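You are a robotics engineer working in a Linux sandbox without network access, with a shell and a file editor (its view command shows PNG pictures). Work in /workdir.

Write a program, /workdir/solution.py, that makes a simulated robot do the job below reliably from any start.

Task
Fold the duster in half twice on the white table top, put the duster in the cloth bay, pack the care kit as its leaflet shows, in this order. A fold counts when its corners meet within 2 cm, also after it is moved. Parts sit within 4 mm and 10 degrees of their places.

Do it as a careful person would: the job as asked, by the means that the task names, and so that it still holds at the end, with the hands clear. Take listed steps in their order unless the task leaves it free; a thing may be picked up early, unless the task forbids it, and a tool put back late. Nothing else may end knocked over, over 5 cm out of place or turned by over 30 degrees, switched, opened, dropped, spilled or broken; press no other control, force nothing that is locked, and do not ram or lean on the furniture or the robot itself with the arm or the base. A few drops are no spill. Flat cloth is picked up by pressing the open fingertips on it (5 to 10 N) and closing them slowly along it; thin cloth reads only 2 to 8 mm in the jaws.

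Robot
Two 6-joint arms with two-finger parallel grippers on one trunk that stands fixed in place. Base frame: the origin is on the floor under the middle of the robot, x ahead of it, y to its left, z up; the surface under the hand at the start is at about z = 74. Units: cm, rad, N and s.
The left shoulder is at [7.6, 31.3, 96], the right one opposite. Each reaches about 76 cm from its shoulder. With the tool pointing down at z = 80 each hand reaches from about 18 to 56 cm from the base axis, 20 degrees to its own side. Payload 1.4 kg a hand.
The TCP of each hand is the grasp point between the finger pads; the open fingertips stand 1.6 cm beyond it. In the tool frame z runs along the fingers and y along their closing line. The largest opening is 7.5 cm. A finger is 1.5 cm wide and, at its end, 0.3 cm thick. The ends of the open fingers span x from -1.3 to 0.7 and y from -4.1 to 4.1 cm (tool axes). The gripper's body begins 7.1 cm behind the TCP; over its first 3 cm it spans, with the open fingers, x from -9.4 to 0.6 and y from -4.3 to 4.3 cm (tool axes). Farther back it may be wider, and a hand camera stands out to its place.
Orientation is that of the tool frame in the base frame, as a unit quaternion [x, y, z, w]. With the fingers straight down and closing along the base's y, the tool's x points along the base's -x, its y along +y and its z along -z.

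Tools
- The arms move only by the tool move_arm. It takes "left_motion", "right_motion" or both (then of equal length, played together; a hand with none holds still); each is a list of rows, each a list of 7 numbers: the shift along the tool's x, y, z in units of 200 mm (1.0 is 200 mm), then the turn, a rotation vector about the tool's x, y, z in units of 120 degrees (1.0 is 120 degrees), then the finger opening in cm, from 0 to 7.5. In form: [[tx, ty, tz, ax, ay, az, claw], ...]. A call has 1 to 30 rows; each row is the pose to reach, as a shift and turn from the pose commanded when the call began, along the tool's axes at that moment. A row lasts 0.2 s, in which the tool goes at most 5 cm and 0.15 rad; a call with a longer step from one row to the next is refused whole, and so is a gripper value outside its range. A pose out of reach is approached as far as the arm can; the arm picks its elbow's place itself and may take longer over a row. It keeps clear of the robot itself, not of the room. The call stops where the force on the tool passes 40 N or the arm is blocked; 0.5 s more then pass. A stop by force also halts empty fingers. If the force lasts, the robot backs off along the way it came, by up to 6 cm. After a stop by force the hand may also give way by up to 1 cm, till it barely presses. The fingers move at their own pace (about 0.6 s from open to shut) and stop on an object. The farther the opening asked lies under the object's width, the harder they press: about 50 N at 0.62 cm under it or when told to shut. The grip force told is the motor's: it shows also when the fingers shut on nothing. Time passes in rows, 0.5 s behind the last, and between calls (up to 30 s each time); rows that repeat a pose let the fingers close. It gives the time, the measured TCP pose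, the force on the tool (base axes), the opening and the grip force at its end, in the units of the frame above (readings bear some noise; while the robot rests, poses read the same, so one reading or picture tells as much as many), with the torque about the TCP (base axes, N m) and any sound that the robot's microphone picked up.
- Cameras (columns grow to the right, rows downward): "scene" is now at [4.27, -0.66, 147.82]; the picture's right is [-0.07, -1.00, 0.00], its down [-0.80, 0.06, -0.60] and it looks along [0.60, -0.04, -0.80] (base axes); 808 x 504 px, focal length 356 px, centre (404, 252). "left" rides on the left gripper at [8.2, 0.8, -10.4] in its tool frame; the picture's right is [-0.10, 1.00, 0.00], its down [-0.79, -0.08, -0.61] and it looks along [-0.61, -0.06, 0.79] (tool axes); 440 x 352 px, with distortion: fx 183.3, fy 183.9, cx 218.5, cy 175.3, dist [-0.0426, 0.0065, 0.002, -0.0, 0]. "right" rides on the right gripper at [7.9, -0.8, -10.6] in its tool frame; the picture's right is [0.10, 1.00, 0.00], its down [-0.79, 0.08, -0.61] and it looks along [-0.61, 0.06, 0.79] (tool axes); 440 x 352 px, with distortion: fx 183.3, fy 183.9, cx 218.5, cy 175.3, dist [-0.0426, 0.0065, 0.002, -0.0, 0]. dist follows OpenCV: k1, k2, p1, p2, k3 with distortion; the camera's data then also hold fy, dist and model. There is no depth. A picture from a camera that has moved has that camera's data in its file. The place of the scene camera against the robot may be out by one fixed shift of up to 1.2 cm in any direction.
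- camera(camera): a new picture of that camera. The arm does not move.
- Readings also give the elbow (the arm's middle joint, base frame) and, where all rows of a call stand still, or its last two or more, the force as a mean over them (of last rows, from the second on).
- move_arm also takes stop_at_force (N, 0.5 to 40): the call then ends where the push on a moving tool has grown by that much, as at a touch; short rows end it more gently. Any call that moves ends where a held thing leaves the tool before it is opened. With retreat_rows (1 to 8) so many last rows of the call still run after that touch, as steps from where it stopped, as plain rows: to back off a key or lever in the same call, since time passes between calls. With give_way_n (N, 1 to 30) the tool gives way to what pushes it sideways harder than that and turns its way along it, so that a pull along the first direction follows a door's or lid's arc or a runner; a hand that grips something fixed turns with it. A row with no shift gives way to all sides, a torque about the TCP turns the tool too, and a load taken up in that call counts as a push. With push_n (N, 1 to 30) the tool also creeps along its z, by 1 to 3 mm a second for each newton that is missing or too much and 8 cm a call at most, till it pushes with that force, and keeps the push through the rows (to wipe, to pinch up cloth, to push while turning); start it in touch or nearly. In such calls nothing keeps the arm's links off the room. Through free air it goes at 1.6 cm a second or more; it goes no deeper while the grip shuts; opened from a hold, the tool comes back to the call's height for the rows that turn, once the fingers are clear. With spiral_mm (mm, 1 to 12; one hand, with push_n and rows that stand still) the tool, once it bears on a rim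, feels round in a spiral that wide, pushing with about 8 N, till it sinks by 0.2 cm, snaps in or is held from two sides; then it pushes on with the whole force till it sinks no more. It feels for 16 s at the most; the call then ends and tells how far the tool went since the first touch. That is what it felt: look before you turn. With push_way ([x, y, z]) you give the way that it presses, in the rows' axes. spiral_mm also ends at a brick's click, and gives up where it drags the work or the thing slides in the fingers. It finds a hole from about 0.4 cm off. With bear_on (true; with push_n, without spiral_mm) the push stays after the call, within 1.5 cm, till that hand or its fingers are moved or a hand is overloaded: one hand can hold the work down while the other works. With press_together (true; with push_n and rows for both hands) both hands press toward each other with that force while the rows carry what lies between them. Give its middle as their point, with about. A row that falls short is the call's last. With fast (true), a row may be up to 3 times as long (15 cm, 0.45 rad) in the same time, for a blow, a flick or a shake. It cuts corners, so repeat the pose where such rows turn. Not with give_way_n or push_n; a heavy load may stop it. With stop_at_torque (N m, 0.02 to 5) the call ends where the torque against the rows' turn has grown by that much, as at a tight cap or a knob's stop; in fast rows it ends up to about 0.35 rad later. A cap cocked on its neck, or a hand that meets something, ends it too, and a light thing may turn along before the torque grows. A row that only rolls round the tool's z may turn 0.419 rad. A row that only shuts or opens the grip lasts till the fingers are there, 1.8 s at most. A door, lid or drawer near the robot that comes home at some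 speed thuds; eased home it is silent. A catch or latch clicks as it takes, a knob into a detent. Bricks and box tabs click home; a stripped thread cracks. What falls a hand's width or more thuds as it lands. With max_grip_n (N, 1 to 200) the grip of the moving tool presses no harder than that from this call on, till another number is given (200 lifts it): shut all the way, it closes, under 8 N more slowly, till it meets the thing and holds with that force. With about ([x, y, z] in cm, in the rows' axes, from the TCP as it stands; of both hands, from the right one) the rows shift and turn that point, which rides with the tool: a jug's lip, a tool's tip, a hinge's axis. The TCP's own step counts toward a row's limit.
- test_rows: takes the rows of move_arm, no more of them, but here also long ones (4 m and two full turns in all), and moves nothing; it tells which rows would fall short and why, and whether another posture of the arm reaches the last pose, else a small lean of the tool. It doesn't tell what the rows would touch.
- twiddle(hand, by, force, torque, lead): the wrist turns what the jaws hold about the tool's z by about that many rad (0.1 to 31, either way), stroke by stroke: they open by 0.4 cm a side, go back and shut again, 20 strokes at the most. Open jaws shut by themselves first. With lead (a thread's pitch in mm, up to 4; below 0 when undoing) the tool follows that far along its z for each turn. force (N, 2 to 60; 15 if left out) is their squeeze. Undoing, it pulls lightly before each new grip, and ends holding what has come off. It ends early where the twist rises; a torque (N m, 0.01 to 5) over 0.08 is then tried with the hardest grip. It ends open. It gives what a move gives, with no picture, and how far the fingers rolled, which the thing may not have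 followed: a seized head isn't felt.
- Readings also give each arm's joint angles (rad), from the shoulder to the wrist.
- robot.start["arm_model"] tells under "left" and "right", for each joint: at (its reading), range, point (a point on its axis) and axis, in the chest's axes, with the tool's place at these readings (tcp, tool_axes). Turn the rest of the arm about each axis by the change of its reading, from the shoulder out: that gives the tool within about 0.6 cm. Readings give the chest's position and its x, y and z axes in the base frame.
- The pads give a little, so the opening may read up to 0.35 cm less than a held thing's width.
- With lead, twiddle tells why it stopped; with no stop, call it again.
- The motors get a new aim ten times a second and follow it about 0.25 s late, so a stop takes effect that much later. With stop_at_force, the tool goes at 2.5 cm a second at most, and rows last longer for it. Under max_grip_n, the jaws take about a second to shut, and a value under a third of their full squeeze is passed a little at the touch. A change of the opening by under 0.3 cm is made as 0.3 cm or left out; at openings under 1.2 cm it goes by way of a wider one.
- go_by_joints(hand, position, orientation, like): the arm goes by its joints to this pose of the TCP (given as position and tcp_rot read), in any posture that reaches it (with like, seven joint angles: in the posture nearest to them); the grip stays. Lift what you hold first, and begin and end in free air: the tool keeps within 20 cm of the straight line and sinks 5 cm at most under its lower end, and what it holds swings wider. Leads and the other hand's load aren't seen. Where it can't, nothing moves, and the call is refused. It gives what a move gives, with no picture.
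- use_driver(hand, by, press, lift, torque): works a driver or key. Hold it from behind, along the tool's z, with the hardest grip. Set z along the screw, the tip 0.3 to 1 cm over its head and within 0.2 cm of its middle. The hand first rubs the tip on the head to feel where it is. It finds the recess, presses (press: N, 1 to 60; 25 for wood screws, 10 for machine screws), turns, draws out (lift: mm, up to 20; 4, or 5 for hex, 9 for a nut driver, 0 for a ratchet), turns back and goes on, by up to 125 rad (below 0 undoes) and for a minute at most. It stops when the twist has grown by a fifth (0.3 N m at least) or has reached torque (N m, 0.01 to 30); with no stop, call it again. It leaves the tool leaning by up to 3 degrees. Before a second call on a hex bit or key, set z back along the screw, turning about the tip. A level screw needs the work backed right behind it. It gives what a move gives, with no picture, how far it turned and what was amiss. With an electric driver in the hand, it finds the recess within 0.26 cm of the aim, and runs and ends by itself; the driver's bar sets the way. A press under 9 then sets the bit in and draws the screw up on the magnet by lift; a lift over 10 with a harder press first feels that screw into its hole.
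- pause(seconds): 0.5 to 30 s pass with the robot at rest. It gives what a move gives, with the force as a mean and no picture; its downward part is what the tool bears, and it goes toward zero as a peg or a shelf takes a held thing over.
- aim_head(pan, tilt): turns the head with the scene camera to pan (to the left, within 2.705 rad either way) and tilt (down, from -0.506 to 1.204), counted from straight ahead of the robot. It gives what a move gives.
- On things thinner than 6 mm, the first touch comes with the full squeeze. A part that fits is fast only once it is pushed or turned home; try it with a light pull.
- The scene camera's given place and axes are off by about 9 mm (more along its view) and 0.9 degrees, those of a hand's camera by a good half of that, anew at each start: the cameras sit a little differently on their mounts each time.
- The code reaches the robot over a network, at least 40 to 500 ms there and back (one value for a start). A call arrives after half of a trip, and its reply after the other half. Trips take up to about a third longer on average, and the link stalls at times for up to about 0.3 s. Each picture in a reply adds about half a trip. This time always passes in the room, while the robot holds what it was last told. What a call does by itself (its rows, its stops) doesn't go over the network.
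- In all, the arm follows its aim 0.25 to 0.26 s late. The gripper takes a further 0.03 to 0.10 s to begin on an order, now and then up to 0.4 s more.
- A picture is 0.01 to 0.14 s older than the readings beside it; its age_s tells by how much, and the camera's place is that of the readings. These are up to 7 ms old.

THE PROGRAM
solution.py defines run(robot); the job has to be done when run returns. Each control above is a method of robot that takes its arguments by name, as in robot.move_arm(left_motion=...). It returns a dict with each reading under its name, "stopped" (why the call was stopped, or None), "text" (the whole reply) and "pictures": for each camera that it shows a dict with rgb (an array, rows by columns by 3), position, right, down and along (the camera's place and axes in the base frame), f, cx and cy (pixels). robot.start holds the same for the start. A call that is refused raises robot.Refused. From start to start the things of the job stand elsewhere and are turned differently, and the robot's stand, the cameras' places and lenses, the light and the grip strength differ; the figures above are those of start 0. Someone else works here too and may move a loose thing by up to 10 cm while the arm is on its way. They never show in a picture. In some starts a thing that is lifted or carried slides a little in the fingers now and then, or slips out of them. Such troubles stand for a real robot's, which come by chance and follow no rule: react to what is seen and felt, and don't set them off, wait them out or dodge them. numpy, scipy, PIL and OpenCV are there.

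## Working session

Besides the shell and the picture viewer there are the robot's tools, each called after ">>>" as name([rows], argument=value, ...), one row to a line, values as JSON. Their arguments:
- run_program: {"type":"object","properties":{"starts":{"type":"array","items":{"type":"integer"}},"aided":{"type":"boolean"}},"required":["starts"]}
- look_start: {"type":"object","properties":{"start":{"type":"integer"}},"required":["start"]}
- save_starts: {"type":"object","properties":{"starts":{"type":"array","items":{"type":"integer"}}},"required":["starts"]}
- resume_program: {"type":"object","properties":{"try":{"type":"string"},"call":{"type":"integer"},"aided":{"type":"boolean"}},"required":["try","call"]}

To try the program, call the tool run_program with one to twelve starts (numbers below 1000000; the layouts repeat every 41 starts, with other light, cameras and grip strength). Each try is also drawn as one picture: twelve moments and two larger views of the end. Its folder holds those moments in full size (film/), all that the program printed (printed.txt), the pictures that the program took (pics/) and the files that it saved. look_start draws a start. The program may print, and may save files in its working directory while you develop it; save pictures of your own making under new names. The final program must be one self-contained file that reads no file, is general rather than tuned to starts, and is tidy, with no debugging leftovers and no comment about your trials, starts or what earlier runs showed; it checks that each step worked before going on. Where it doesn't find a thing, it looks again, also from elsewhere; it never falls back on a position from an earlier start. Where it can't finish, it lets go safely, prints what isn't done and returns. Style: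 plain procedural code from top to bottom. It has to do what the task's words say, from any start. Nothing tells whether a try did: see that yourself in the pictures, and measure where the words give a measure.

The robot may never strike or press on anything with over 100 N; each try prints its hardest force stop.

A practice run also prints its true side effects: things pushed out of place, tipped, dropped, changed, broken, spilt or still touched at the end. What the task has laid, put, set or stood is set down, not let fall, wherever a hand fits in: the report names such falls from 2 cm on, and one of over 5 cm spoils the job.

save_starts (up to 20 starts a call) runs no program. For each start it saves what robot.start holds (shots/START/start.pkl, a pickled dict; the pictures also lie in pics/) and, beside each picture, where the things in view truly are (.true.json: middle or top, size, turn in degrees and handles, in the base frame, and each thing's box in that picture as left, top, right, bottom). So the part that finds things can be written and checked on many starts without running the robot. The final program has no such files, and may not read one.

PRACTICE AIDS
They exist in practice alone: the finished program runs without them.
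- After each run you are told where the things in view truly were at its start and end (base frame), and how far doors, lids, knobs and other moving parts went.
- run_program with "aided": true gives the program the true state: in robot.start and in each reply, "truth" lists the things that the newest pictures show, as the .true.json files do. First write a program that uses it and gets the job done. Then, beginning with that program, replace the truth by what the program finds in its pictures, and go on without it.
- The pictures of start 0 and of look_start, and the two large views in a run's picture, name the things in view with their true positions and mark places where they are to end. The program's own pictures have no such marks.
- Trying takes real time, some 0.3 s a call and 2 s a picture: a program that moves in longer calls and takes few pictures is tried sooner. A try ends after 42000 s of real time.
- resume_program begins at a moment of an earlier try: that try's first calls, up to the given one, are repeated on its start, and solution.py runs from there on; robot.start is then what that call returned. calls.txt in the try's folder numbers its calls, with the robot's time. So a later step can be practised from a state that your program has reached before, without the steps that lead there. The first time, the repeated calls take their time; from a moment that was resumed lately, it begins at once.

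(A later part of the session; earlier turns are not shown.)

>>> run_program(starts=[0], aided=true)

```text
start 0: the program ran to its end; ended at 18 s after 13 calls; force stops 0; side effects: none; picture: runs/004_start0/film.png
truly, at the start (base frame, cm): duster middle [44.5, -1.4, 76.1], its own corners [[39.5, -3.5, 74.1], [48.4, -9.6, 74.1], [40.3, -5.3, 78.1], [39.2, 10.0, 74.1]], 23% lying open; white table top top [56.0, -2.0, 74.0], turned -90.0 degrees; cloth bay top [49.5, -34.5, 74.4], turned -90.0 degrees; worktop oil bottle middle [46.2, 33.6, 79.6], turned 90.0 degrees; green beeswax tin middle [58.2, 34.9, 76.3], turned -35.0 degrees; touch up pot middle [26.5, 37.8, 76.9], turned 155.0 degrees; cork block middle [39.4, 33.2, 77.7], turned 136.0 degrees; brown filler stick middle [29.1, 11.7, 77.0], turned -33.0 degrees; white filler stick middle [59.6, 14.7, 77.0], turned 73.0 degrees; black filler stick middle [40.8, 16.8, 77.0], turned -26.0 degrees; yellow filler stick middle [50.0, 24.0, 77.0], turned 122.0 degrees; care kit caddy middle [43.1, -34.5, 75.7], turned -90.0 degrees; folded shorts middle [41.0, 78.8, 76.4], turned -89.0 degrees; folded shorts middle [40.4, 78.0, 74.8], turned -91.0 degrees
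truly, at the end (base frame, cm): duster middle [44.5, -1.4, 76.1], its own corners [[39.5, -3.5, 74.1], [48.4, -9.6, 74.1], [40.3, -5.3, 78.1], [39.2, 10.0, 74.1]], 23% lying open; white table top top [56.0, -2.0, 74.0], turned -90.0 degrees; worktop oil bottle middle [46.2, 33.6, 79.6], turned 90.0 degrees; green beeswax tin middle [58.2, 34.9, 76.3], turned -35.0 degrees; touch up pot middle [26.5, 37.8, 76.9], turned 155.0 degrees; cork block middle [39.4, 33.2, 77.7], turned 136.0 degrees; brown filler stick middle [29.1, 11.7, 77.0], turned -33.0 degrees; white filler stick middle [59.6, 14.7, 77.0], turned 73.0 degrees; black filler stick middle [40.8, 16.8, 77.0], turned -26.0 degrees; yellow filler stick middle [50.0, 24.0, 77.0], turned 122.0 degrees; care kit caddy middle [43.1, -34.5, 75.7], turned -90.0 degrees; care kit leaflet middle [75.1, -28.4, 87.3], turned -81.0 degrees; folded shorts middle [41.0, 78.8, 76.4], turned -89.0 degrees; folded shorts middle [40.4, 78.0, 74.8], turned -91.0 degrees
21.4, 103.43] [-0.3  0.2 -0.2] None [] 2.26 8.4
go right [55, -30, 98] -> [56.75, -21.13, 96.38] [-0.3 -0.1 -0.2] None [] 1.05 10.5
go right [58, -34, 92] -> [59.94, -25.2, 90.83] [-0.2 -0.3 -0.2] None [] 0.91 12.3
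go right [32, -34, 92] -> [34.24, -25.41, 90.22] [-0.3  0.1  0.3] None [] 1.65 15.1
go right [32, -34, 85] -> [34.16, -25.38, 83.67] [-0.3 -0.3  0.3] None [] 1.13 16.9
[{'name': 'duster', 'centre': [44.5, -1.4, 76.1], 'corners': [[52.5, -2.8, 77.1], [42.5, 11.9, 74.2], [39.2, 10.0, 74.1], [45.0, -10.8, 74.2]], 'top_z': 79.7, 'own_corners': [[39.5, -3.5, 74.1], [48.4, -9.6, 74.1], [40.3, -5.3, 78.1], [39.2, 10.0, 74.1]], 'lies_open': 0.23}, {'name': 'white table top', 'top': [56.0, -2.0, 74.0], 'size': [118.0, 68.0], 'yaw': -90.0}, {'name': 'cloth bay', 'top': [49.5, -34.5, 74.4], 'size': [20.8, 20.8], 'yaw': -90.0}, {'name': 'worktop oil bottle', 'centre': [46.2, 33.6, 79.6], 'size': [4.4, 4.4, 11.2], 'yaw': 90.0, 'tilt': 0, 'foot_top_z': [74.0, 85.2]}, {'name': 'green beeswax tin', 'centre': [58.2, 34.9, 76.3], 'size': [5.9, 5.9, 4.6], 'yaw': -35.0, 'tilt': 0, 'foot_top_z': [74.0, 78.6]}, {'name': 'touch up pot', 'centre': [26.5, 37.8, 76.9], 'size': [3.2, 3.2, 5.8], 'yaw': 155.0, 'tilt': 0, 'foot_top_z': [74.0, 79.8]}, {'name': 'cork block', 'centre': [39.4, 33.2, 77.7], 'size': [5.7, 2.7, 7.5], 'yaw': 136.0, 'tilt': 0, 'foot_top_z': [74.0, 81.5]}, {'name': 'brown filler stick', 'centre': [29.1, 11.7, 77.0], 'size': [1.9, 1.9, 6.0], 'yaw': -33.0, 'tilt': 0, 'foot_top_z': [74.0, 80.0]}, {'name': 'white filler stick', 'centre': [59.6, 14.7, 77.0], 'size': [1.9, 1.9, 6.0], 'yaw': 73.0, 'tilt': 0, 'foot_top_z': [74.0, 80.0]}, {'name': 'black filler stick', 'centre': [40.8, 16.8, 77.0], 'size': [1.9, 1.9, 6.0], 'yaw': -26.0, 'tilt': 0, 'foot_top_z': [74.0, 80.0]}, {'name': 'yellow filler stick', 'centre': [50.0, 24.0, 77.0], 'size': [1.9, 1.9, 6.0], 'yaw': 122.0, 'tilt': 0, 'foot_top_z': [74.0, 80.0]}, {'name': 'care kit caddy', 'centre': [43.1, -34.5, 75.7], 'size': [22.0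, 34.7, 3.4], 'yaw': -90.0, 'tilt': 0, 'foot_top_z': [74.0, 77.4]}, {'name': 'care kit leaflet', 'centre': [75.1, -28.4, 87.3], 'size': [42.0, 19.3, 26.5], 'yaw': -81.0, 'tilt': 0, 'foot_top_z': [74.0, 100.5]}, {'name': 'folded shorts', 'centre': [41.0, 78.8, 76.4], 'size': [31.7, 27.8, 1.6], 'yaw': -89.0, 'tilt': 0, 'foot_top_z': [75.3, 77.4]}, {'name': 'folded shorts', 'centre': [40.4, 78.0, 74.8], 'size': [31.7, 27.8, 1.6], 'yaw': -91.0, 'tilt': 0, 'foot_top_z': [73.7, 75.8]}]
```

```bash
cd /workdir; ls -R runs/004_start0; cut -c1-600 runs/004_start0/printed.txt | head -70; cat runs/004_start0/calls.txt | cut -c1-300
```

```text
runs/004_start0:
calls.txt
film
film.png
pics
printed.txt
solution.py

runs/004_start0/film:
00_0s.png
01_0s.png
02_5s.png
03_5s.png
04_5s.png
05_10s.png
06_10s.png
07_17s.png
08_17s.png
09_17s.png
10_18s.png
11_18s.png

runs/004_start0/pics:
000_left.json
000_left.png
000_right.json
000_right.png
000_scene.json
000_scene.png
003_scene.json
003_scene.png
005_right.json
005_right.png
008_right.json
008_right.png
010_right.json
010_right.png
012_right.json
012_right.png
015_right.json
015_right.png
['Refused', '__class__', '__copy__', '__deepcopy__', '__delattr__', '__dict__', '__dir__', '__doc__', '__eq__', '__firstlineno__', '__format__', '__ge__', '__getattr__', '__getattribute__', '__getstate__', '__gt__', '__hash__', '__init__', '__init_subclass__', '__le__', '__lt__', '__module__', '__ne__', '__new__', '__reduce__', '__reduce_ex__', '__repr__', '__setattr__', '__sizeof__', '__static_attributes__', '__str__', '__subclasshook__', '__weakref__', '_answer', '_n', 'start']
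go right [20, -60, 105] -> [21.97, -51.23, 103.32] [-0.5  0.   0.2] None [] 2.11 3.3
time: 3.3
left_position: [24.48, 48.89, 96.05]
left_tcp_rot: [-0.002, 1.0, 0.007, 0.0]
left_ft_force: [-0.5, -0.3, 0.5]
left_wrist_torque: [0.0, 0.0, 0.03]
left_finger_gap: 7.49
left_gripper_force: 0.0
left_joint angles: [-0.684, 0.089, 0.0, 1.81, 1.234, 1.581, -0.681]
left_elbow: [9.4, 32.71, 122.3]
right_position: [21.97, -51.23, 103.32]
right_tcp_rot: [-0.002, 1.0, -0.004, 0.0]
right_ft_force: [1.5, -0.4, 0.5]
right_wrist_torque: [-0.04, -0.01, 0.02]
right_finger_gap: 7.49
right_gripper_force: 0.0
right_joint angles: [-0.803, 0.098, 0.0, 1.51, 1.529, 1.576, -0.808]
right_elbow: [9.21, -33.29, 122.29]
right hand out of reach, approached as far as the arm can: row 13 (row 13: joint 4 at its end (1 is at the shoulder); short by 2.2 cm and 0.0 rad)
right joints allow a turn about the tool's z of: [2.967, -1.222]
chest position: [0.01, -0.0, 96.01]
chest axes: [[1.0, 0.0, 0.0], [0.0, 1.0, 0.0], [0.0, 0.0, 1.0]]
head pan, tilt: [-0.073, 0.927]
{'stopped': None, 'time': 3.3, 'left_position': [24.48, 48.89, 96.05], 'left_tcp_rot': [-0.002, 1.0, 0.007, 0.0], 'left_ft_force': [-0.5, -0.3, 0.5], 'left_wrist_torque': [0.0, 0.0, 0.03], 'left_finger_gap': 7.49, 'left_gripper_force': 0.0, 'left_joint angles': [-0.684, 0.089, 0.0, 1.81, 1.234, 1.581, -0.681], 'left_elbow': [9.4, 32.71, 122.3], 'right_position': [21.97, -51.23, 103.32], 'right_tcp_rot': [-0.002, 1.0, -0.004, 0.0], 'right_ft_force': [1.5, -0.4, 0.5], 'right_wrist_torque': [-0.04, -0.01, 0.02], 'right_finger_gap': 7.49, 'right_gripper_force': 0.0, 'right_joint angles': [-0.803, 
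time: 4.8
left_position: [24.48, 48.9, 96.05]
left_tcp_rot: [-0.002, 1.0, 0.007, 0.0]
left_ft_force: [-0.4, 0.2, -0.3]
left_wrist_torque: [0.0, 0.02, -0.01]
left_finger_gap: 7.49
left_gripper_force: 0.1
left_joint angles: [-0.684, 0.089, 0.0, 1.81, 1.234, 1.581, -0.681]
left_elbow: [9.4, 32.71, 122.3]
right_position: [21.98, -51.24, 103.31]
right_tcp_rot: [-0.002, 1.0, -0.004, 0.0]
right_ft_force: [0.0, 1.4, -0.5]
right_wrist_torque: [-0.04, 0.0, -0.02]
right_finger_gap: 7.49
right_gripper_force: 0.0
right_joint angles: [-0.803, 0.099, 0.0, 1.51, 1.529, 1.576, -0.808]
right_elbow: [9.21, -33.29, 122.29]
chest position: [0.01, -0.0, 96.01]
chest axes: [[1.0, 0.0, 0.0], [0.0, 1.0, 0.0], [0.0, 0.0, 1.0]]
head pan, tilt: [-0.449, 0.749] []
taken ['stopped', 'text', 'taken', 'truth', 'pictures'] 0.8981280326843262
go right [45, -30, 105] -> [46.68, -21.4, 103.43] [-0.3  0.2 -0.2] None [] 2.26 8.4
go right [55, -30, 98] -> [56.75, -21.13, 96.38] [-0.3 -0.1 -0.2] None [] 1.05 10.5
go right [58, -34, 92] -> [59.94, -25.2, 90.83] [-0.2 -0.3 -0.2] None [] 0.91 12.3
go right [32, -34, 92] -> [34.24, -25.41, 90.22] [-0.3  0.1  0.3] None [] 1.65 15.1
go right [32, -34, 85] -> [34.16, -25.38, 83.67] [-0.3 -0.3  0.3] None [] 1.13 16.9
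[{'name': 'duster', 'centre': [44.5, -1.4, 76.1], 'corners': [[52.5, -2.8, 77.1], [42.5, 11.9, 74.2], [39.2, 10.0, 74.1], [45.0, -10.8, 74.2]], 'top_z': 79.7, 'own_corners': [[39.5, -3.5, 74.1], [48.4, -9.6, 74.1], [40.3, -5.3, 78.1], [39.2, 10.0, 74.1]], 'lies_open': 0.23}, {'name': 'white table top', 'top': [56.0, -2.0, 74.0], 'size': [118.0, 68.0], 'yaw': -90.0}, {'name': 'cloth bay', 'top': [49.5, -34.5, 74.4], 'size': [20.8, 20.8], 'yaw': -90.0}, {'name': 'worktop oil bottle', 'centre': [46.2, 33.6, 79.6], 'size': [4.4, 4.4, 11.2], 'yaw': 90.0, 'tilt': 0, 'foot_top_z': [74.0, 85.2]}, {'na
1 3.3 s move_arm
2 4.8 s aim_head
3 5.1 s camera
4 8.4 s move_arm
5 8.8 s camera
6 10.5 s move_arm
7 10.8 s camera
8 12.3 s move_arm
9 12.6 s camera
10 15.1 s move_arm
11 15.4 s camera
12 16.9 s move_arm
13 17.2 s camera
```

View /workdir/runs/004_start0/film.png

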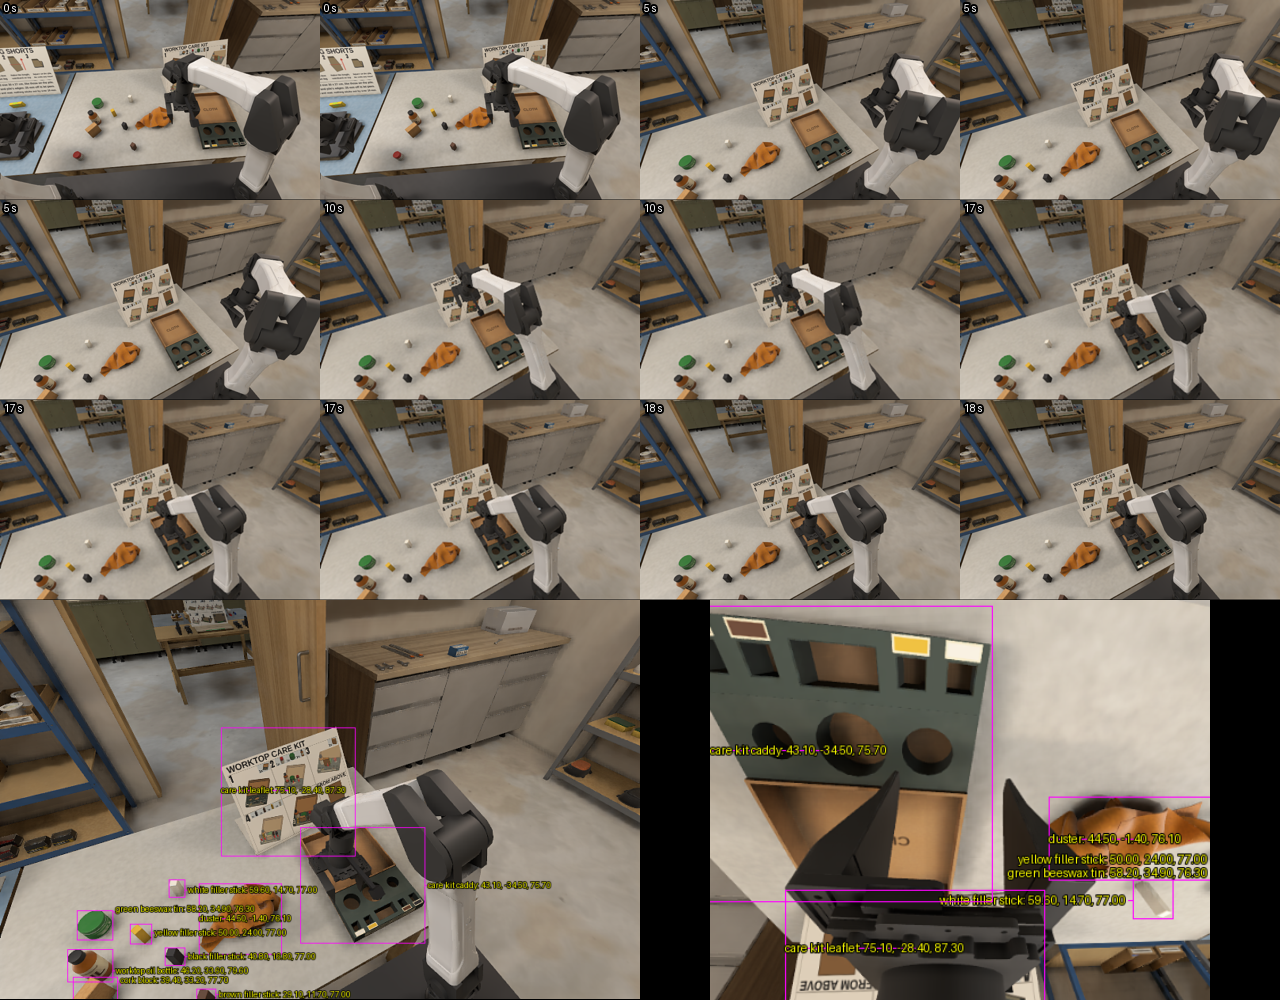

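```bash
cd /workdir; python3 -c "
import cv2,numpy as np
p='runs/004_start0/pics/'
a=[cv2.resize(cv2.imread(p+f'{n:03d}_right.png')[::-1,::-1],None,fx=2,fy=2,interpolation=cv2.INTER_CUBIC) for n in (5,8,10,12)]
cv2.imwrite('/tmp/m.png',np.vstack([np.hstack(a[:2]),np.hstack(a[2:])]))
s=cv2.imread(p+'003_scene.png')
cv2.imwrite('/tmp/m2.png',cv2.resize(s[140:440,270:570],None,fx=4,fy=4,interpolation=cv2.INTER_CUBIC))
"
```

```text
(no output)
```

View /tmp/m.png

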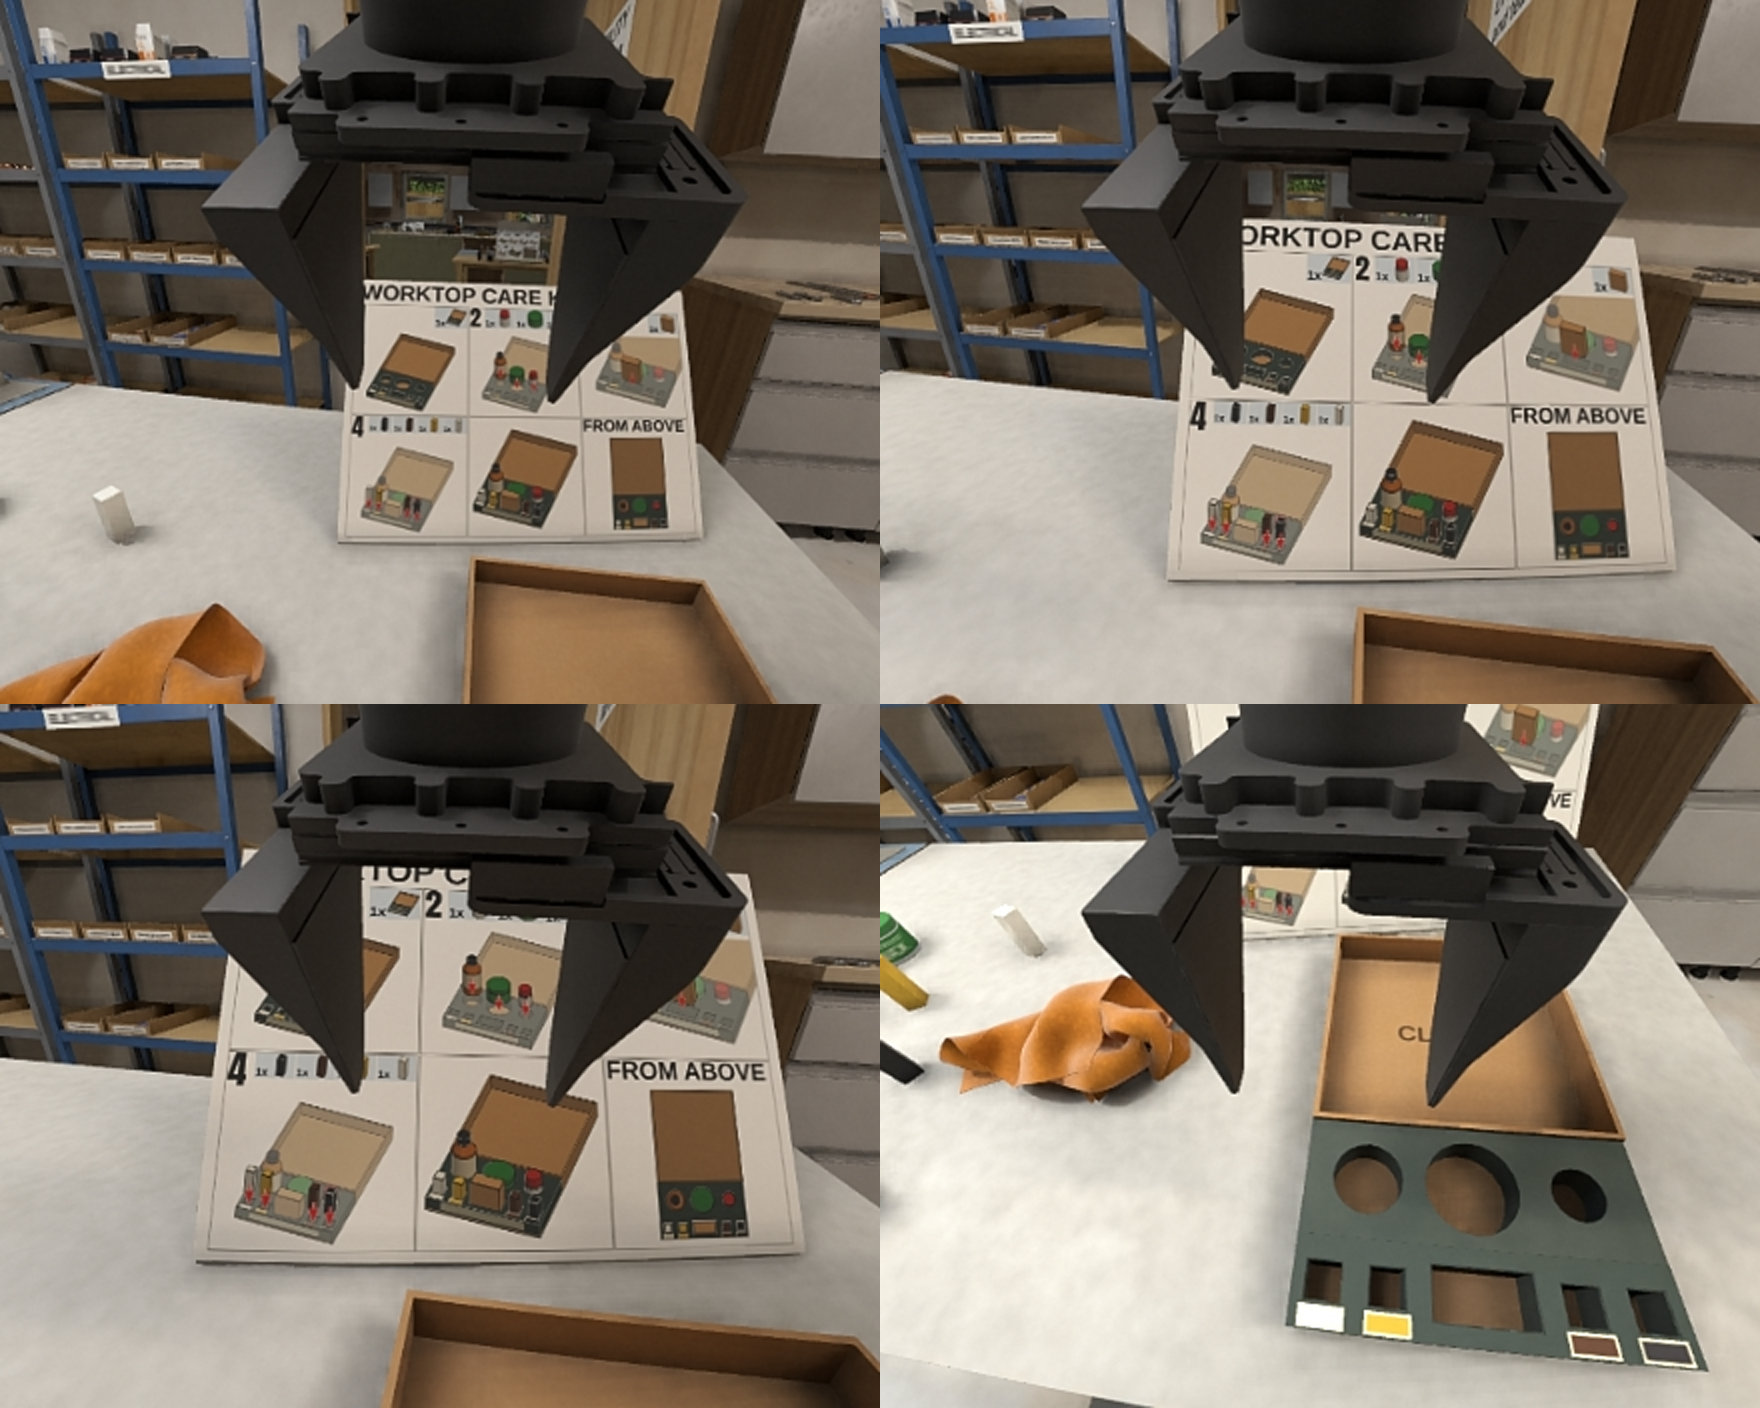

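View /tmp/m2.png

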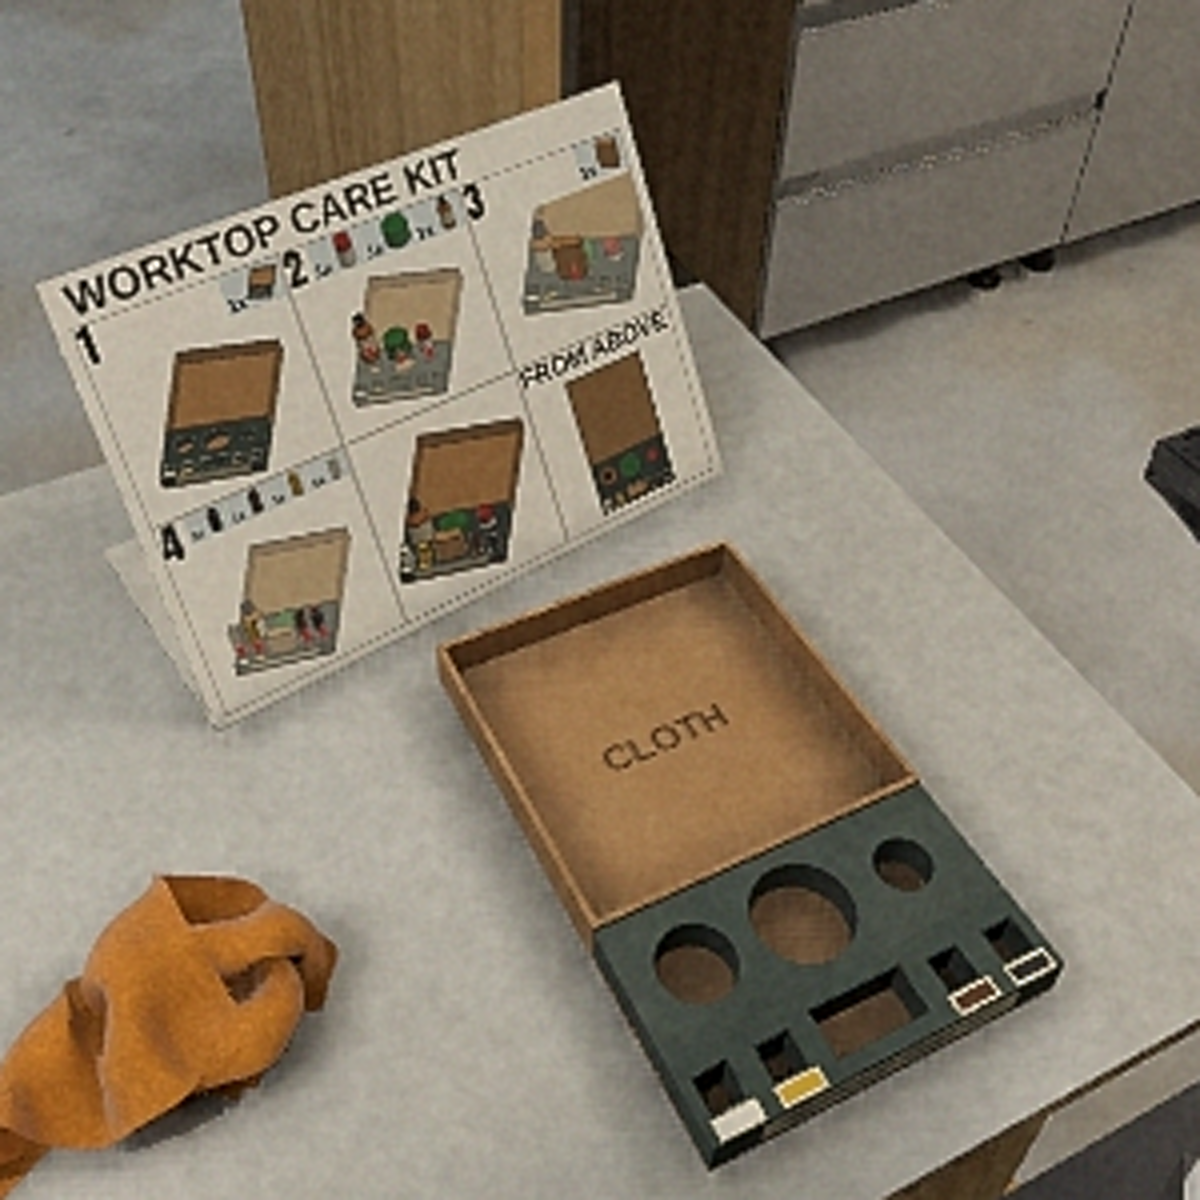

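```bash
cd /workdir; cat > summ2.py <<'E'
import json,pickle,numpy as np
import collections
D=collections.defaultdict(list)
for s in range(31):
    T={}
    for c in('scene','left','right'):
        for th in json.load(open(f'shots/{s}/pics/000_{c}.true.json'))['things']: T[th['name']]=th
    cad=np.array(T['care kit caddy']['centre'][:2])
    tab=cad+[12.9,32.5]
    line=f'{s:2d} tab {tab} '
    for n,th in T.items():
        if 'centre' in th and 'shorts' not in n:
            D[n].append(list(np.array(th['centre'][:2])-tab)+list(th['centre'][:2])+list(th.get('size',[0,0,0]))+[th.get('yaw',0),th.get('tilt',0)])
            if n not in('care kit caddy','care kit leaflet'): line+=f" {n.split()[0][:4]}({th['centre'][0]:.0f},{th['centre'][1]:.0f})"
    print(line)
np.set_printoptions(suppress=True,precision=1,linewidth=200)
for n,v in D.items():
    v=np.array(v); print(n,len(v),v.min(0),v.max(0))
for s in (0,5,9):
    d=pickle.load(open(f'shots/{s}/start.pkl','rb'))
    m=d['arm_model']['right']; P=np.array(m['point']); print(np.linalg.norm(np.diff(P,axis=0),axis=1), P[0], d['chest position'])
E
python3 summ2.py
```

```text
 0 tab [56. -2.]  dust(44,-1) work(46,34) gree(58,35) touc(26,38) cork(39,33) brow(29,12) whit(60,15) blac(41,17) yell(50,24)
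 1 tab [56. -7.]  dust(47,-10) work(41,34) gree(40,13) touc(34,33) cork(67,37) brow(35,22) whit(26,11) blac(52,30) yell(60,9)
 2 tab [61. -7.]  dust(44,-6) work(55,32) gree(65,10) touc(45,12) cork(34,31) brow(35,21) whit(70,33) blac(36,37) yell(71,21)
 3 tab [ 51. -12.]  dust(41,-13) work(44,22) gree(58,15) touc(21,34) cork(28,26) brow(72,26) whit(47,14) blac(63,26) yell(29,3)
 4 tab [ 51. -17.]  dust(40,-19) work(33,-3) gree(23,-3) touc(28,30) cork(48,3) brow(61,22) whit(23,10) blac(50,10) yell(39,20) leve(56,70)
 5 tab [ 56. -12.]  dust(45,-14) work(34,29) gree(67,17) touc(44,14) cork(66,34) brow(40,35) whit(32,23) blac(42,22) yell(38,17)
 6 tab [51. -2.]  dust(36,-2) work(48,46) gree(42,28) touc(54,21) cork(34,45) brow(37,36) whit(55,37) blac(25,14) yell(33,14)
 7 tab [46. -7.]  dust(38,-7) work(22,23) gree(24,35) touc(40,30) cork(49,24) brow(42,24) whit(53,8) blac(36,16) yell(23,12)
 8 tab [ 61. -12.]  dust(49,-7) work(39,16) gree(58,25) touc(33,23) cork(40,6) brow(64,35) whit(56,15) blac(49,6) yell(30,17)
 9 tab [ 51. -17.]  dust(46,-18) work(61,15) gree(62,28) touc(49,20) cork(43,5) brow(39,16) whit(54,8) blac(34,22) yell(37,-0) leve(56,70)
10 tab [46. -7.]  dust(40,-7) work(27,6) gree(49,10) touc(46,40) cork(47,29) brow(42,13) whit(26,14) blac(28,44) yell(32,14)
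11 tab [ 56. -12.]  dust(52,-10) work(30,18) gree(56,17) touc(38,1) cork(27,10) brow(44,15) whit(52,29) blac(39,25) yell(68,16)
12 tab [ 51. -17.]  dust(42,-14) work(61,29) gree(41,16) touc(28,18) cork(29,-2) brow(60,20) whit(22,10) blac(54,19) yell(28,22)
13 tab [56. -7.]  dust(40,-6) work(69,30) gree(41,44) touc(67,4) cork(41,20) brow(60,23) whit(30,7) blac(46,14) yell(64,14)
14 tab [51. -2.]  dust(36,2) work(31,38) gree(49,27) touc(45,40) cork(34,28) brow(23,14) whit(24,42) blac(34,19) yell(56,32)
15 tab [56. -7.]  dust(47,-9) work(67,21) gree(49,22) touc(45,47) cork(39,6) brow(39,15) whit(31,38) blac(27,33) yell(25,20)
16 tab [51. -2.]  dust(40,-5) work(41,34) gree(64,16) touc(49,21) cork(24,32) brow(23,16) whit(31,12) blac(41,19) yell(36,23)
17 tab [61.  3.]  dust(43,9) work(70,15) gree(58,37) touc(43,54) cork(36,25) brow(57,15) whit(50,35) blac(36,36) yell(45,35)
18 tab [66. -2.]  dust(53,-2) work(62,35) gree(55,48) touc(52,31) cork(47,11) brow(35,23) whit(42,49) blac(42,19) yell(56,26)
19 tab [ 51. -12.]  dust(39,-13) work(29,8) gree(35,36) touc(64,17) cork(44,34) brow(60,8) whit(46,18) blac(39,10) yell(21,28)
20 tab [61.  3.]  dust(54,8) work(39,12) gree(65,41) touc(39,54) cork(64,49) brow(52,30) whit(40,30) blac(51,42) yell(58,37)
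21 tab [ 56. -17.]  dust(49,-17) work(71,23) gree(41,23) touc(25,14) cork(43,14) brow(52,-3) whit(28,3) blac(53,11) yell(48,21)
22 tab [56. -7.]  dust(49,-10) work(30,25) gree(42,39) touc(38,5) cork(55,32) brow(35,38) whit(62,18) blac(49,20) yell(30,10)
23 tab [61.  3.]  dust(52,2) work(56,50) gree(46,35) touc(63,34) cork(42,20) brow(30,14) whit(44,45) blac(38,34) yell(56,18)
24 tab [ 51. -12.]  dust(36,-10) work(44,20) gree(50,7) touc(37,28) cork(23,2) brow(48,31) whit(24,19) blac(36,35) yell(38,17)
25 tab [ 46. -12.]  dust(35,-14) work(53,20) gree(26,39) touc(45,0) cork(46,38) brow(45,9) whit(27,17) blac(38,14) yell(31,8) leve(52,75)
26 tab [56.  3.]  dust(49,10) work(34,16) gree(50,54) touc(25,24) cork(63,40) brow(31,27) whit(25,18) blac(67,32) yell(48,32)
27 tab [61. -2.]  dust(54,1) work(33,37) gree(76,17) touc(42,46) cork(47,17) brow(51,47) whit(60,22) blac(55,24) yell(71,33)
28 tab [51. -2.]  dust(41,-3) work(65,30) gree(42,44) touc(56,27) cork(24,13) brow(41,31) whit(29,31) blac(46,28) yell(38,35)
29 tab [51.  3.]  dust(45,5) work(40,31) gree(52,23) touc(44,52) cork(52,43) brow(21,33) whit(36,38) blac(27,11) yell(54,52)
30 tab [ 56. -17.]  dust(50,-16) work(51,19) gree(32,22) touc(43,19) cork(36,-7) brow(59,3) whit(38,11) blac(55,26) yell(45,7)
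duster 31 [-17.6  -2.9  35.2 -19.1   0.    0.    0.    0.    0. ] [-3.6  7.2 54.5 10.2  0.   0.   0.   0.   0. ]
worktop oil bottle 31 [ -27.6    9.4   22.2   -2.7    4.4    4.4   11.2 -177.     0. ] [ 15.4  47.8  71.4  50.    4.4   4.4  11.2 174.    0. ]
green beeswax tin 31 [ -28.1   13.8   22.9   -3.2    5.9    5.9    4.6 -173.     0. ] [ 14.8  51.3  75.8  53.6   5.9   5.9   4.6 171.    0. ]
touch up pot 31 [ -31.3   10.7   21.3    0.2    3.2    3.2    5.8 -177.     0. ] [ 13.1  54.   67.2  54.3   3.2   3.2   5.8 155.    0. ]
cork block 31 [ -28.9   10.2   22.7   -6.8    5.7    2.7    7.5 -125.     0. ] [ 11.2  49.6  67.2  49.3   5.7   2.7   7.5 172.    0. ]
brown filler stick 31 [ -31.2   11.    21.3   -2.6    1.9    1.9    6.  -166.     0. ] [ 20.5  49.1  71.5  47.1   1.9   1.9   6.  173.    0. ]
white filler stick 31 [ -30.8   13.6   21.5    3.3    1.9    1.9    6.  -165.     0. ] [  9.2  50.9  70.2  48.9   1.9   1.9   6.  152.    0. ]
black filler stick 31 [ -29.2    7.7   25.4    5.5    1.9    1.9    6.  -145.     0. ] [ 11.8  51.1  66.8  44.1   1.9   1.9   6.  154.    0. ]
yellow filler stick 31 [ -31.4   15.    20.8   -0.3    1.9    1.9    6.  -172.     0. ] [ 12.   49.4  71.4  52.4   1.9   1.9   6.  180.    0. ]
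care kit caddy 31 [-12.9 -32.5  33.1 -49.5  22.   34.7   3.4 -90.    0. ] [-12.9 -32.5  53.1 -29.5  22.   34.7   3.4 -90.    0. ]
level 3 [  5.5  87.   51.5  70.    7.    1.8   3.6 -84.    0. ] [  5.5  87.   56.5  75.    7.    1.8   3.6 -84.    0. ]
care kit leaflet 4 [ 17.9 -30.2  63.9 -46.5  42.   19.3  26.5 -98.    0. ] [ 20.  -22.5  69.9 -34.5  42.   19.3  26.5 -89.    0. ]
[ 4.6  0.  26.4 25.2  8.4  5.3] [  6.  -30.   -4.1] [0.01, -0.0, 96.01]
[ 4.6  0.  26.4 25.2  8.4  5.3] [  6.  -30.   -4.1] [-0.0, 0.01, 96.01]
[ 4.6  0.  26.4 25.2  8.4  5.3] [  6.  -30.   -4.1] [0.02, -0.01, 96.02]
```

```bash
cd /workdir; cat > t1.py <<'E'
import pickle,numpy as np,cv2
def ray(c,u,v):
    if 'dist' in c:
        K=np.array([[c['f'],0,c['cx']],[0,c['fy'],c['cy']],[0,0,1]])
        x,y=cv2.undistortPoints(np.array([[[u,v]]],float),K,np.array(c['dist']))[0,0]
    else: x,y=(u-c['cx'])/c['f'],(v-c['cy'])/c['f']
    return c['along']+x*c['right']+y*c['down']
def hit(c,u,v,z):
    d=ray(c,u,v); return c['position']+d*(z-c['position'][2])/d[2]
d=pickle.load(open('shots/3/start.pkl','rb')); c=d['pictures']['scene']
for z in (74,78,82,86,89):
    print(z,[hit(c,u,v,z).round(1) for u,v in[(948-808,352),(1446-808,302),(1499-808,455),(1214-808,460)]])
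d=pickle.load(open('shots/0/start.pkl','rb')); c=d['pictures']['left']
for z in (74,78,82,86,89):
    print(z,[hit(c,u,v,z).round(1) for u,v in[(174,38),(0,68)]])
ims=[cv2.resize(pickle.load(open(f'shots/{s}/start.pkl','rb'))['pictures'][h]['rgb'][::-1,::-1,::-1],None,fx=1.5,fy=1.5) for s,h in((7,'left'),(7,'right'),(25,'left'),(25,'right'))]
cv2.imwrite('/tmp/m.png',np.vstack([np.hstack(ims[:2]),np.hstack(ims[2:])]))
E
python3 t1.py
```

```text
74 [array([19.1, 50.7, 74. ]), array([ 18.5, -52.6,  74. ]), array([ -9.8, -51.1,  74. ]), array([-5.1, -0.3, 74. ])]
78 [array([18.2, 47.8, 78. ]), array([ 17.6, -49.7,  78. ]), array([ -9.1, -48.3,  78. ]), array([-4.7, -0.3, 78. ])]
82 [array([17.3, 45. , 82. ]), array([ 16.7, -46.8,  82. ]), array([ -8.4, -45.5,  82. ]), array([-4.3, -0.3, 82. ])]
86 [array([16.3, 42.1, 86. ]), array([ 15.8, -43.9,  86. ]), array([ -7.8, -42.7,  86. ]), array([-3.9, -0.4, 86. ])]
89 [array([15.7, 40. , 89. ]), array([ 15.2, -41.8,  89. ]), array([ -7.3, -40.6,  89. ]), array([-3.6, -0.4, 89. ])]
74 [array([15.8, 43.6, 74. ]), array([16.3, 15.1, 74. ])]
78 [array([15.9, 44.3, 78. ]), array([16.3, 19.4, 78. ])]
82 [array([15.9, 45.1, 82. ]), array([16.3, 23.6, 82. ])]
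86 [array([16. , 45.8, 86. ]), array([16.3, 27.8, 86. ])]
89 [array([16. , 46.3, 89. ]), array([16.3, 31. , 89. ])]
```

View /tmp/m.png

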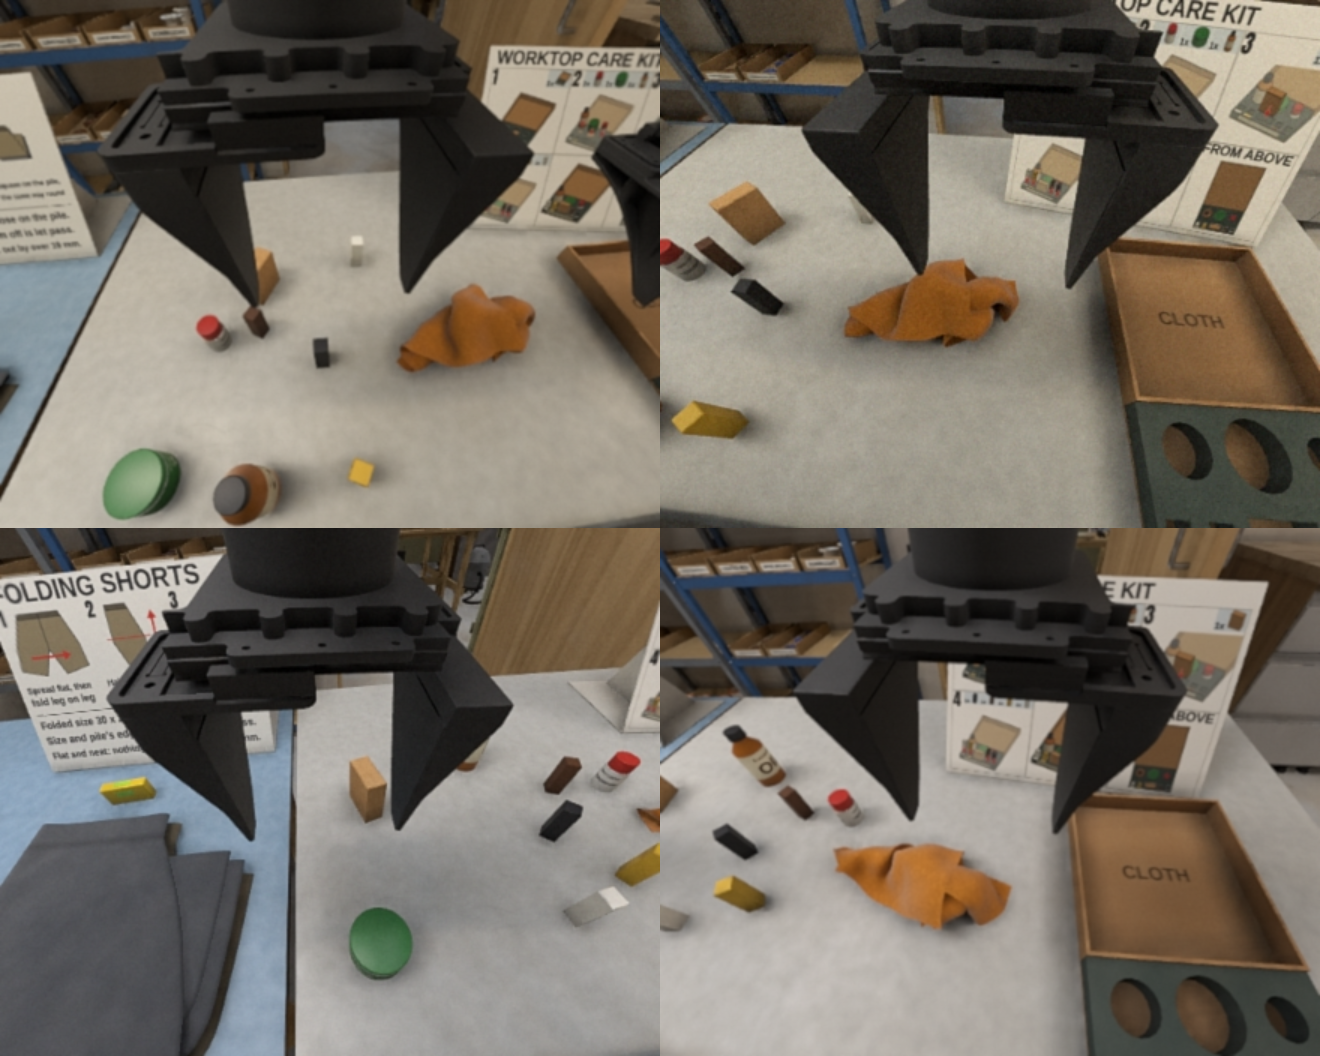

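```bash
mkdir -p /workdir/dev; cd /workdir/dev; cat > core0.py <<'E'
import math
import numpy as np
import cv2
from scipy.spatial.transform import Rotation as Rot

TABLE_Z = 74.0
OPEN = 7.5
UP = np.array([0.0, 0.0, 1.0])
SIDE = {"left": 1.0, "right": -1.0}
BASE = {"left": np.array([6.0, 30.0, 96.0]), "right": np.array([6.0, -30.0, 96.0])}
WRIST_IN_TOOL = np.array([-4.4, 0.0, -16.64])
UPPER, FORE, WRIST_LINK, SHOULDER_OUT, FORE_BEND = 26.4, 25.22, 7.39, 2.0, 0.2404
LOW = np.array([-2.58, -1.53, 0.035, -1.535, -1.535, -2.059])
HIGH = np.array([2.58, 2.05, 3.054, 1.535, 1.535, 2.059])
S = {}

def rot(v):
    return Rot.from_rotvec(v).as_matrix()
def rotvec(m):
    return Rot.from_matrix(m).as_rotvec()
def unit(v):
    v = np.asarray(v, float)
    return v / (np.linalg.norm(v) + 1e-12)
def wrap(a, period=2 * math.pi):
    return (a + period / 2) % period - period / 2
def tool(yaw=0.0, pitch=0.0, roll=0.0):
    return rot([0, 0, yaw]) @ rot([0, -pitch, 0]) @ rot([roll, 0, 0]) @ np.diag([-1.0, 1.0, -1.0])

def joints_for(hand, p, R):
    w = np.asarray(p, float) + R @ WRIST_IN_TOOL - BASE[hand]
    psi = math.atan2(w[1], w[0])
    out = np.array([math.cos(psi), math.sin(psi), 0.0])
    normal = np.array([-out[1], out[0], 0.0])
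    z = R[:, 2]
    q5 = math.asin(np.clip(z @ normal, -1, 1))
    link = unit(z - (z @ normal) * normal)
    aim = math.atan2(link @ out, link[2]) % (2 * math.pi)
    r = w @ out - WRIST_LINK * (link @ out) - SHOULDER_OUT
    h = w[2] - WRIST_LINK * link[2]
    d = math.hypot(r, h)
    if d >= UPPER + FORE - 0.05 or d < 5:
        return None
    bend = math.acos((d * d - UPPER ** 2 - FORE ** 2) / (2 * UPPER * FORE))
    q2 = math.atan2(r, h) - math.atan2(FORE * math.sin(bend), UPPER + FORE * math.cos(bend))
    q3 = bend + FORE_BEND
    x0 = np.cross(normal, link)
    q6 = math.atan2(np.cross(x0, R[:, 0]) @ z, x0 @ R[:, 0])
    return np.array([psi, q2, q3, wrap(aim - q2 - q3), q5, q6])

def margin(hand, p, R):
    q = joints_for(hand, p, R)
    if q is None:
        return -1.0
    return float(min((q - LOW).min(), (HIGH - q).min(), q[2] - FORE_BEND - 0.25))

def note(reply):
    S["last"] = reply
    for h in SIDE:
        S["pose"][h] = (np.array(reply[h + "_position"], float), Rot.from_quat(reply[h + "_tcp_rot"]).as_matrix())

def begin(robot):
    S.update(robot=robot, pose={}, grip={h: OPEN for h in SIDE})
    note(robot.start)
    S["cmd"] = dict(S["pose"])

def play(paths, **options):
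    """paths: hand -> list of (p, R, grip)"""
    n = max(len(v) for v in paths.values())
    paths = {h: v + [v[-1]] * (n - len(v)) for h, v in paths.items()}
    for i in range(0, n, 30):
        args = {}
        for h, path in paths.items():
            p0, R0 = S["cmd"][h]
            args[h + "_motion"] = [[float(x) for x in (*(R0.T @ (p - p0) / 20), *(rotvec(R0.T @ R) / math.radians(120)), g)] for p, R, g in path[i:i + 30]]
        reply = S["robot"].move_arm(**args, **options)
        note(reply)
        for h, path in paths.items():
            p, R, g = path[i:i + 30][-1]
            S["grip"][h] = g
            lost = reply["stopped"] or (h + " hand out of reach") in reply["text"] or "push_n" in options
            S["cmd"][h] = S["pose"][h] if lost else (np.array(p, float), R)
            if lost: print('   LOST', h, reply["stopped"], [l for l in reply["text"].split('\n') if not l.startswith(('left_','right_','chest','head','time'))])
        if reply["stopped"]:
            break
    return reply

def line(hand, targets, step=3.5, turn=0.12, hold=0):
    p0, R0 = S["cmd"][hand]
    g0 = S["grip"][hand]
    path = []
    for t in targets:
        p = p0 if t[0] is None else np.asarray(t[0], float)
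        R = R0 if len(t) < 2 or t[1] is None else t[1]
        g = g0 if len(t) < 3 else t[2]
        w = rotvec(R0.T @ R)
        n = max(1, math.ceil(max(np.linalg.norm(p - p0) / step, np.linalg.norm(w) / turn)))
        path += [(p0 + (p - p0) * k / n, R0 @ rot(w * k / n), g) for k in range(1, n + 1)]
        p0, R0, g0 = p, R, g
    return path + [path[-1]] * hold

def go(hand, p, R=None, g=None, step=3.5, hold=0, **options):
    t = (p, R) if g is None else (p, R, g)
    return play({hand: line(hand, [t], step=step, hold=hold)}, **options)

def shot(name):
    r = S["robot"].camera(camera=name)
    S["truth"] = {t["name"]: t for t in r.get("truth", [])}
    return r["pictures"][name]
E
cat > t_ik.py <<'E'
from core0 import *
import pickle
np.set_printoptions(suppress=True,precision=3,linewidth=200)
for s in (0,3,7):
    d=pickle.load(open(f'../shots/{s}/start.pkl','rb'))
    for h in SIDE:
        print(h,joints_for(h,d[h+'_position'],Rot.from_quat(d[h+'_tcp_rot']).as_matrix()),d[h+'_joint angles'])
# radial reach vs. height and pitch
for pitch in (-30,-15,0,15,30,45,60,75,90):
    row=f'pitch {pitch:3d}: '
    for z in (75,80,85,90,95,100,105,110,120,130):
        ok=[r for r in np.arange(5,90,0.5) if margin('right',BASE['right']*[1,1,0]+[r,0,z],tool(0,math.radians(pitch)))>0.02]
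        row+=f' z{z}:'+(f'{ok[0]:.0f}-{ok[-1]:.0f}' if ok else '--')
    print(row)
E
python3 t_ik.py
```

```text
left [0.685 0.089 1.81  1.234 0.011 0.681] [-0.684, 0.089, 0.0, 1.81, 1.234, 1.581, -0.681]
right [0.576 0.332 1.508 1.298 0.007 0.574] [0.576, 0.333, 0.0, 1.506, 1.3, 1.566, 0.574]
left [0.575 0.078 1.615 1.441 0.012 0.571] [-0.576, 0.077, 0.0, 1.616, 1.44, 1.581, -0.571]
right [0.489 0.182 1.592 1.363 0.004 0.489] [0.489, 0.182, 0.0, 1.592, 1.363, 1.566, 0.489]
left [-0.506  0.227  1.409  1.505 -0.004 -0.504] [0.506, 0.227, 0.0, 1.41, 1.504, 1.566, 0.504]
right [0.528 0.246 1.621 1.272 0.005 0.524] [0.529, 0.248, 0.0, 1.618, 1.274, 1.566, 0.525]
pitch -30:  z75:5-36 z80:5-34 z85:5-30 z90:5-26 z95:6-14 z100:-- z105:-- z110:-- z120:-- z130:--
pitch -15:  z75:5-42 z80:5-42 z85:5-40 z90:5-36 z95:5-30 z100:-- z105:-- z110:-- z120:-- z130:--
pitch   0:  z75:6-48 z80:5-48 z85:5-47 z90:5-45 z95:5-41 z100:10-34 z105:-- z110:-- z120:-- z130:--
pitch  15:  z75:12-55 z80:8-54 z85:5-53 z90:5-52 z95:5-49 z100:7-46 z105:13-40 z110:-- z120:-- z130:--
pitch  30:  z75:19-61 z80:16-60 z85:7-60 z90:5-58 z95:5-56 z100:6-54 z105:8-50 z110:13-46 z120:-- z130:--
pitch  45:  z75:25-67 z80:24-66 z85:14-66 z90:12-65 z95:9-63 z100:9-60 z105:9-58 z110:9-54 z120:18-42 z130:--
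pitch  60:  z75:33-71 z80:30-72 z85:28-72 z90:18-70 z95:16-70 z100:12-68 z105:12-65 z110:12-62 z120:12-52 z130:25-32
pitch  75:  z75:47-74 z80:43-74 z85:34-75 z90:32-75 z95:22-74 z100:20-73 z105:16-71 z110:15-68 z120:15-62 z130:15-49
pitch  90:  z75:59-74 z80:57-76 z85:54-76 z90:48-77 z95:34-77 z100:30-76 z105:22-75 z110:18-74 z120:17-68 z130:17-60
```

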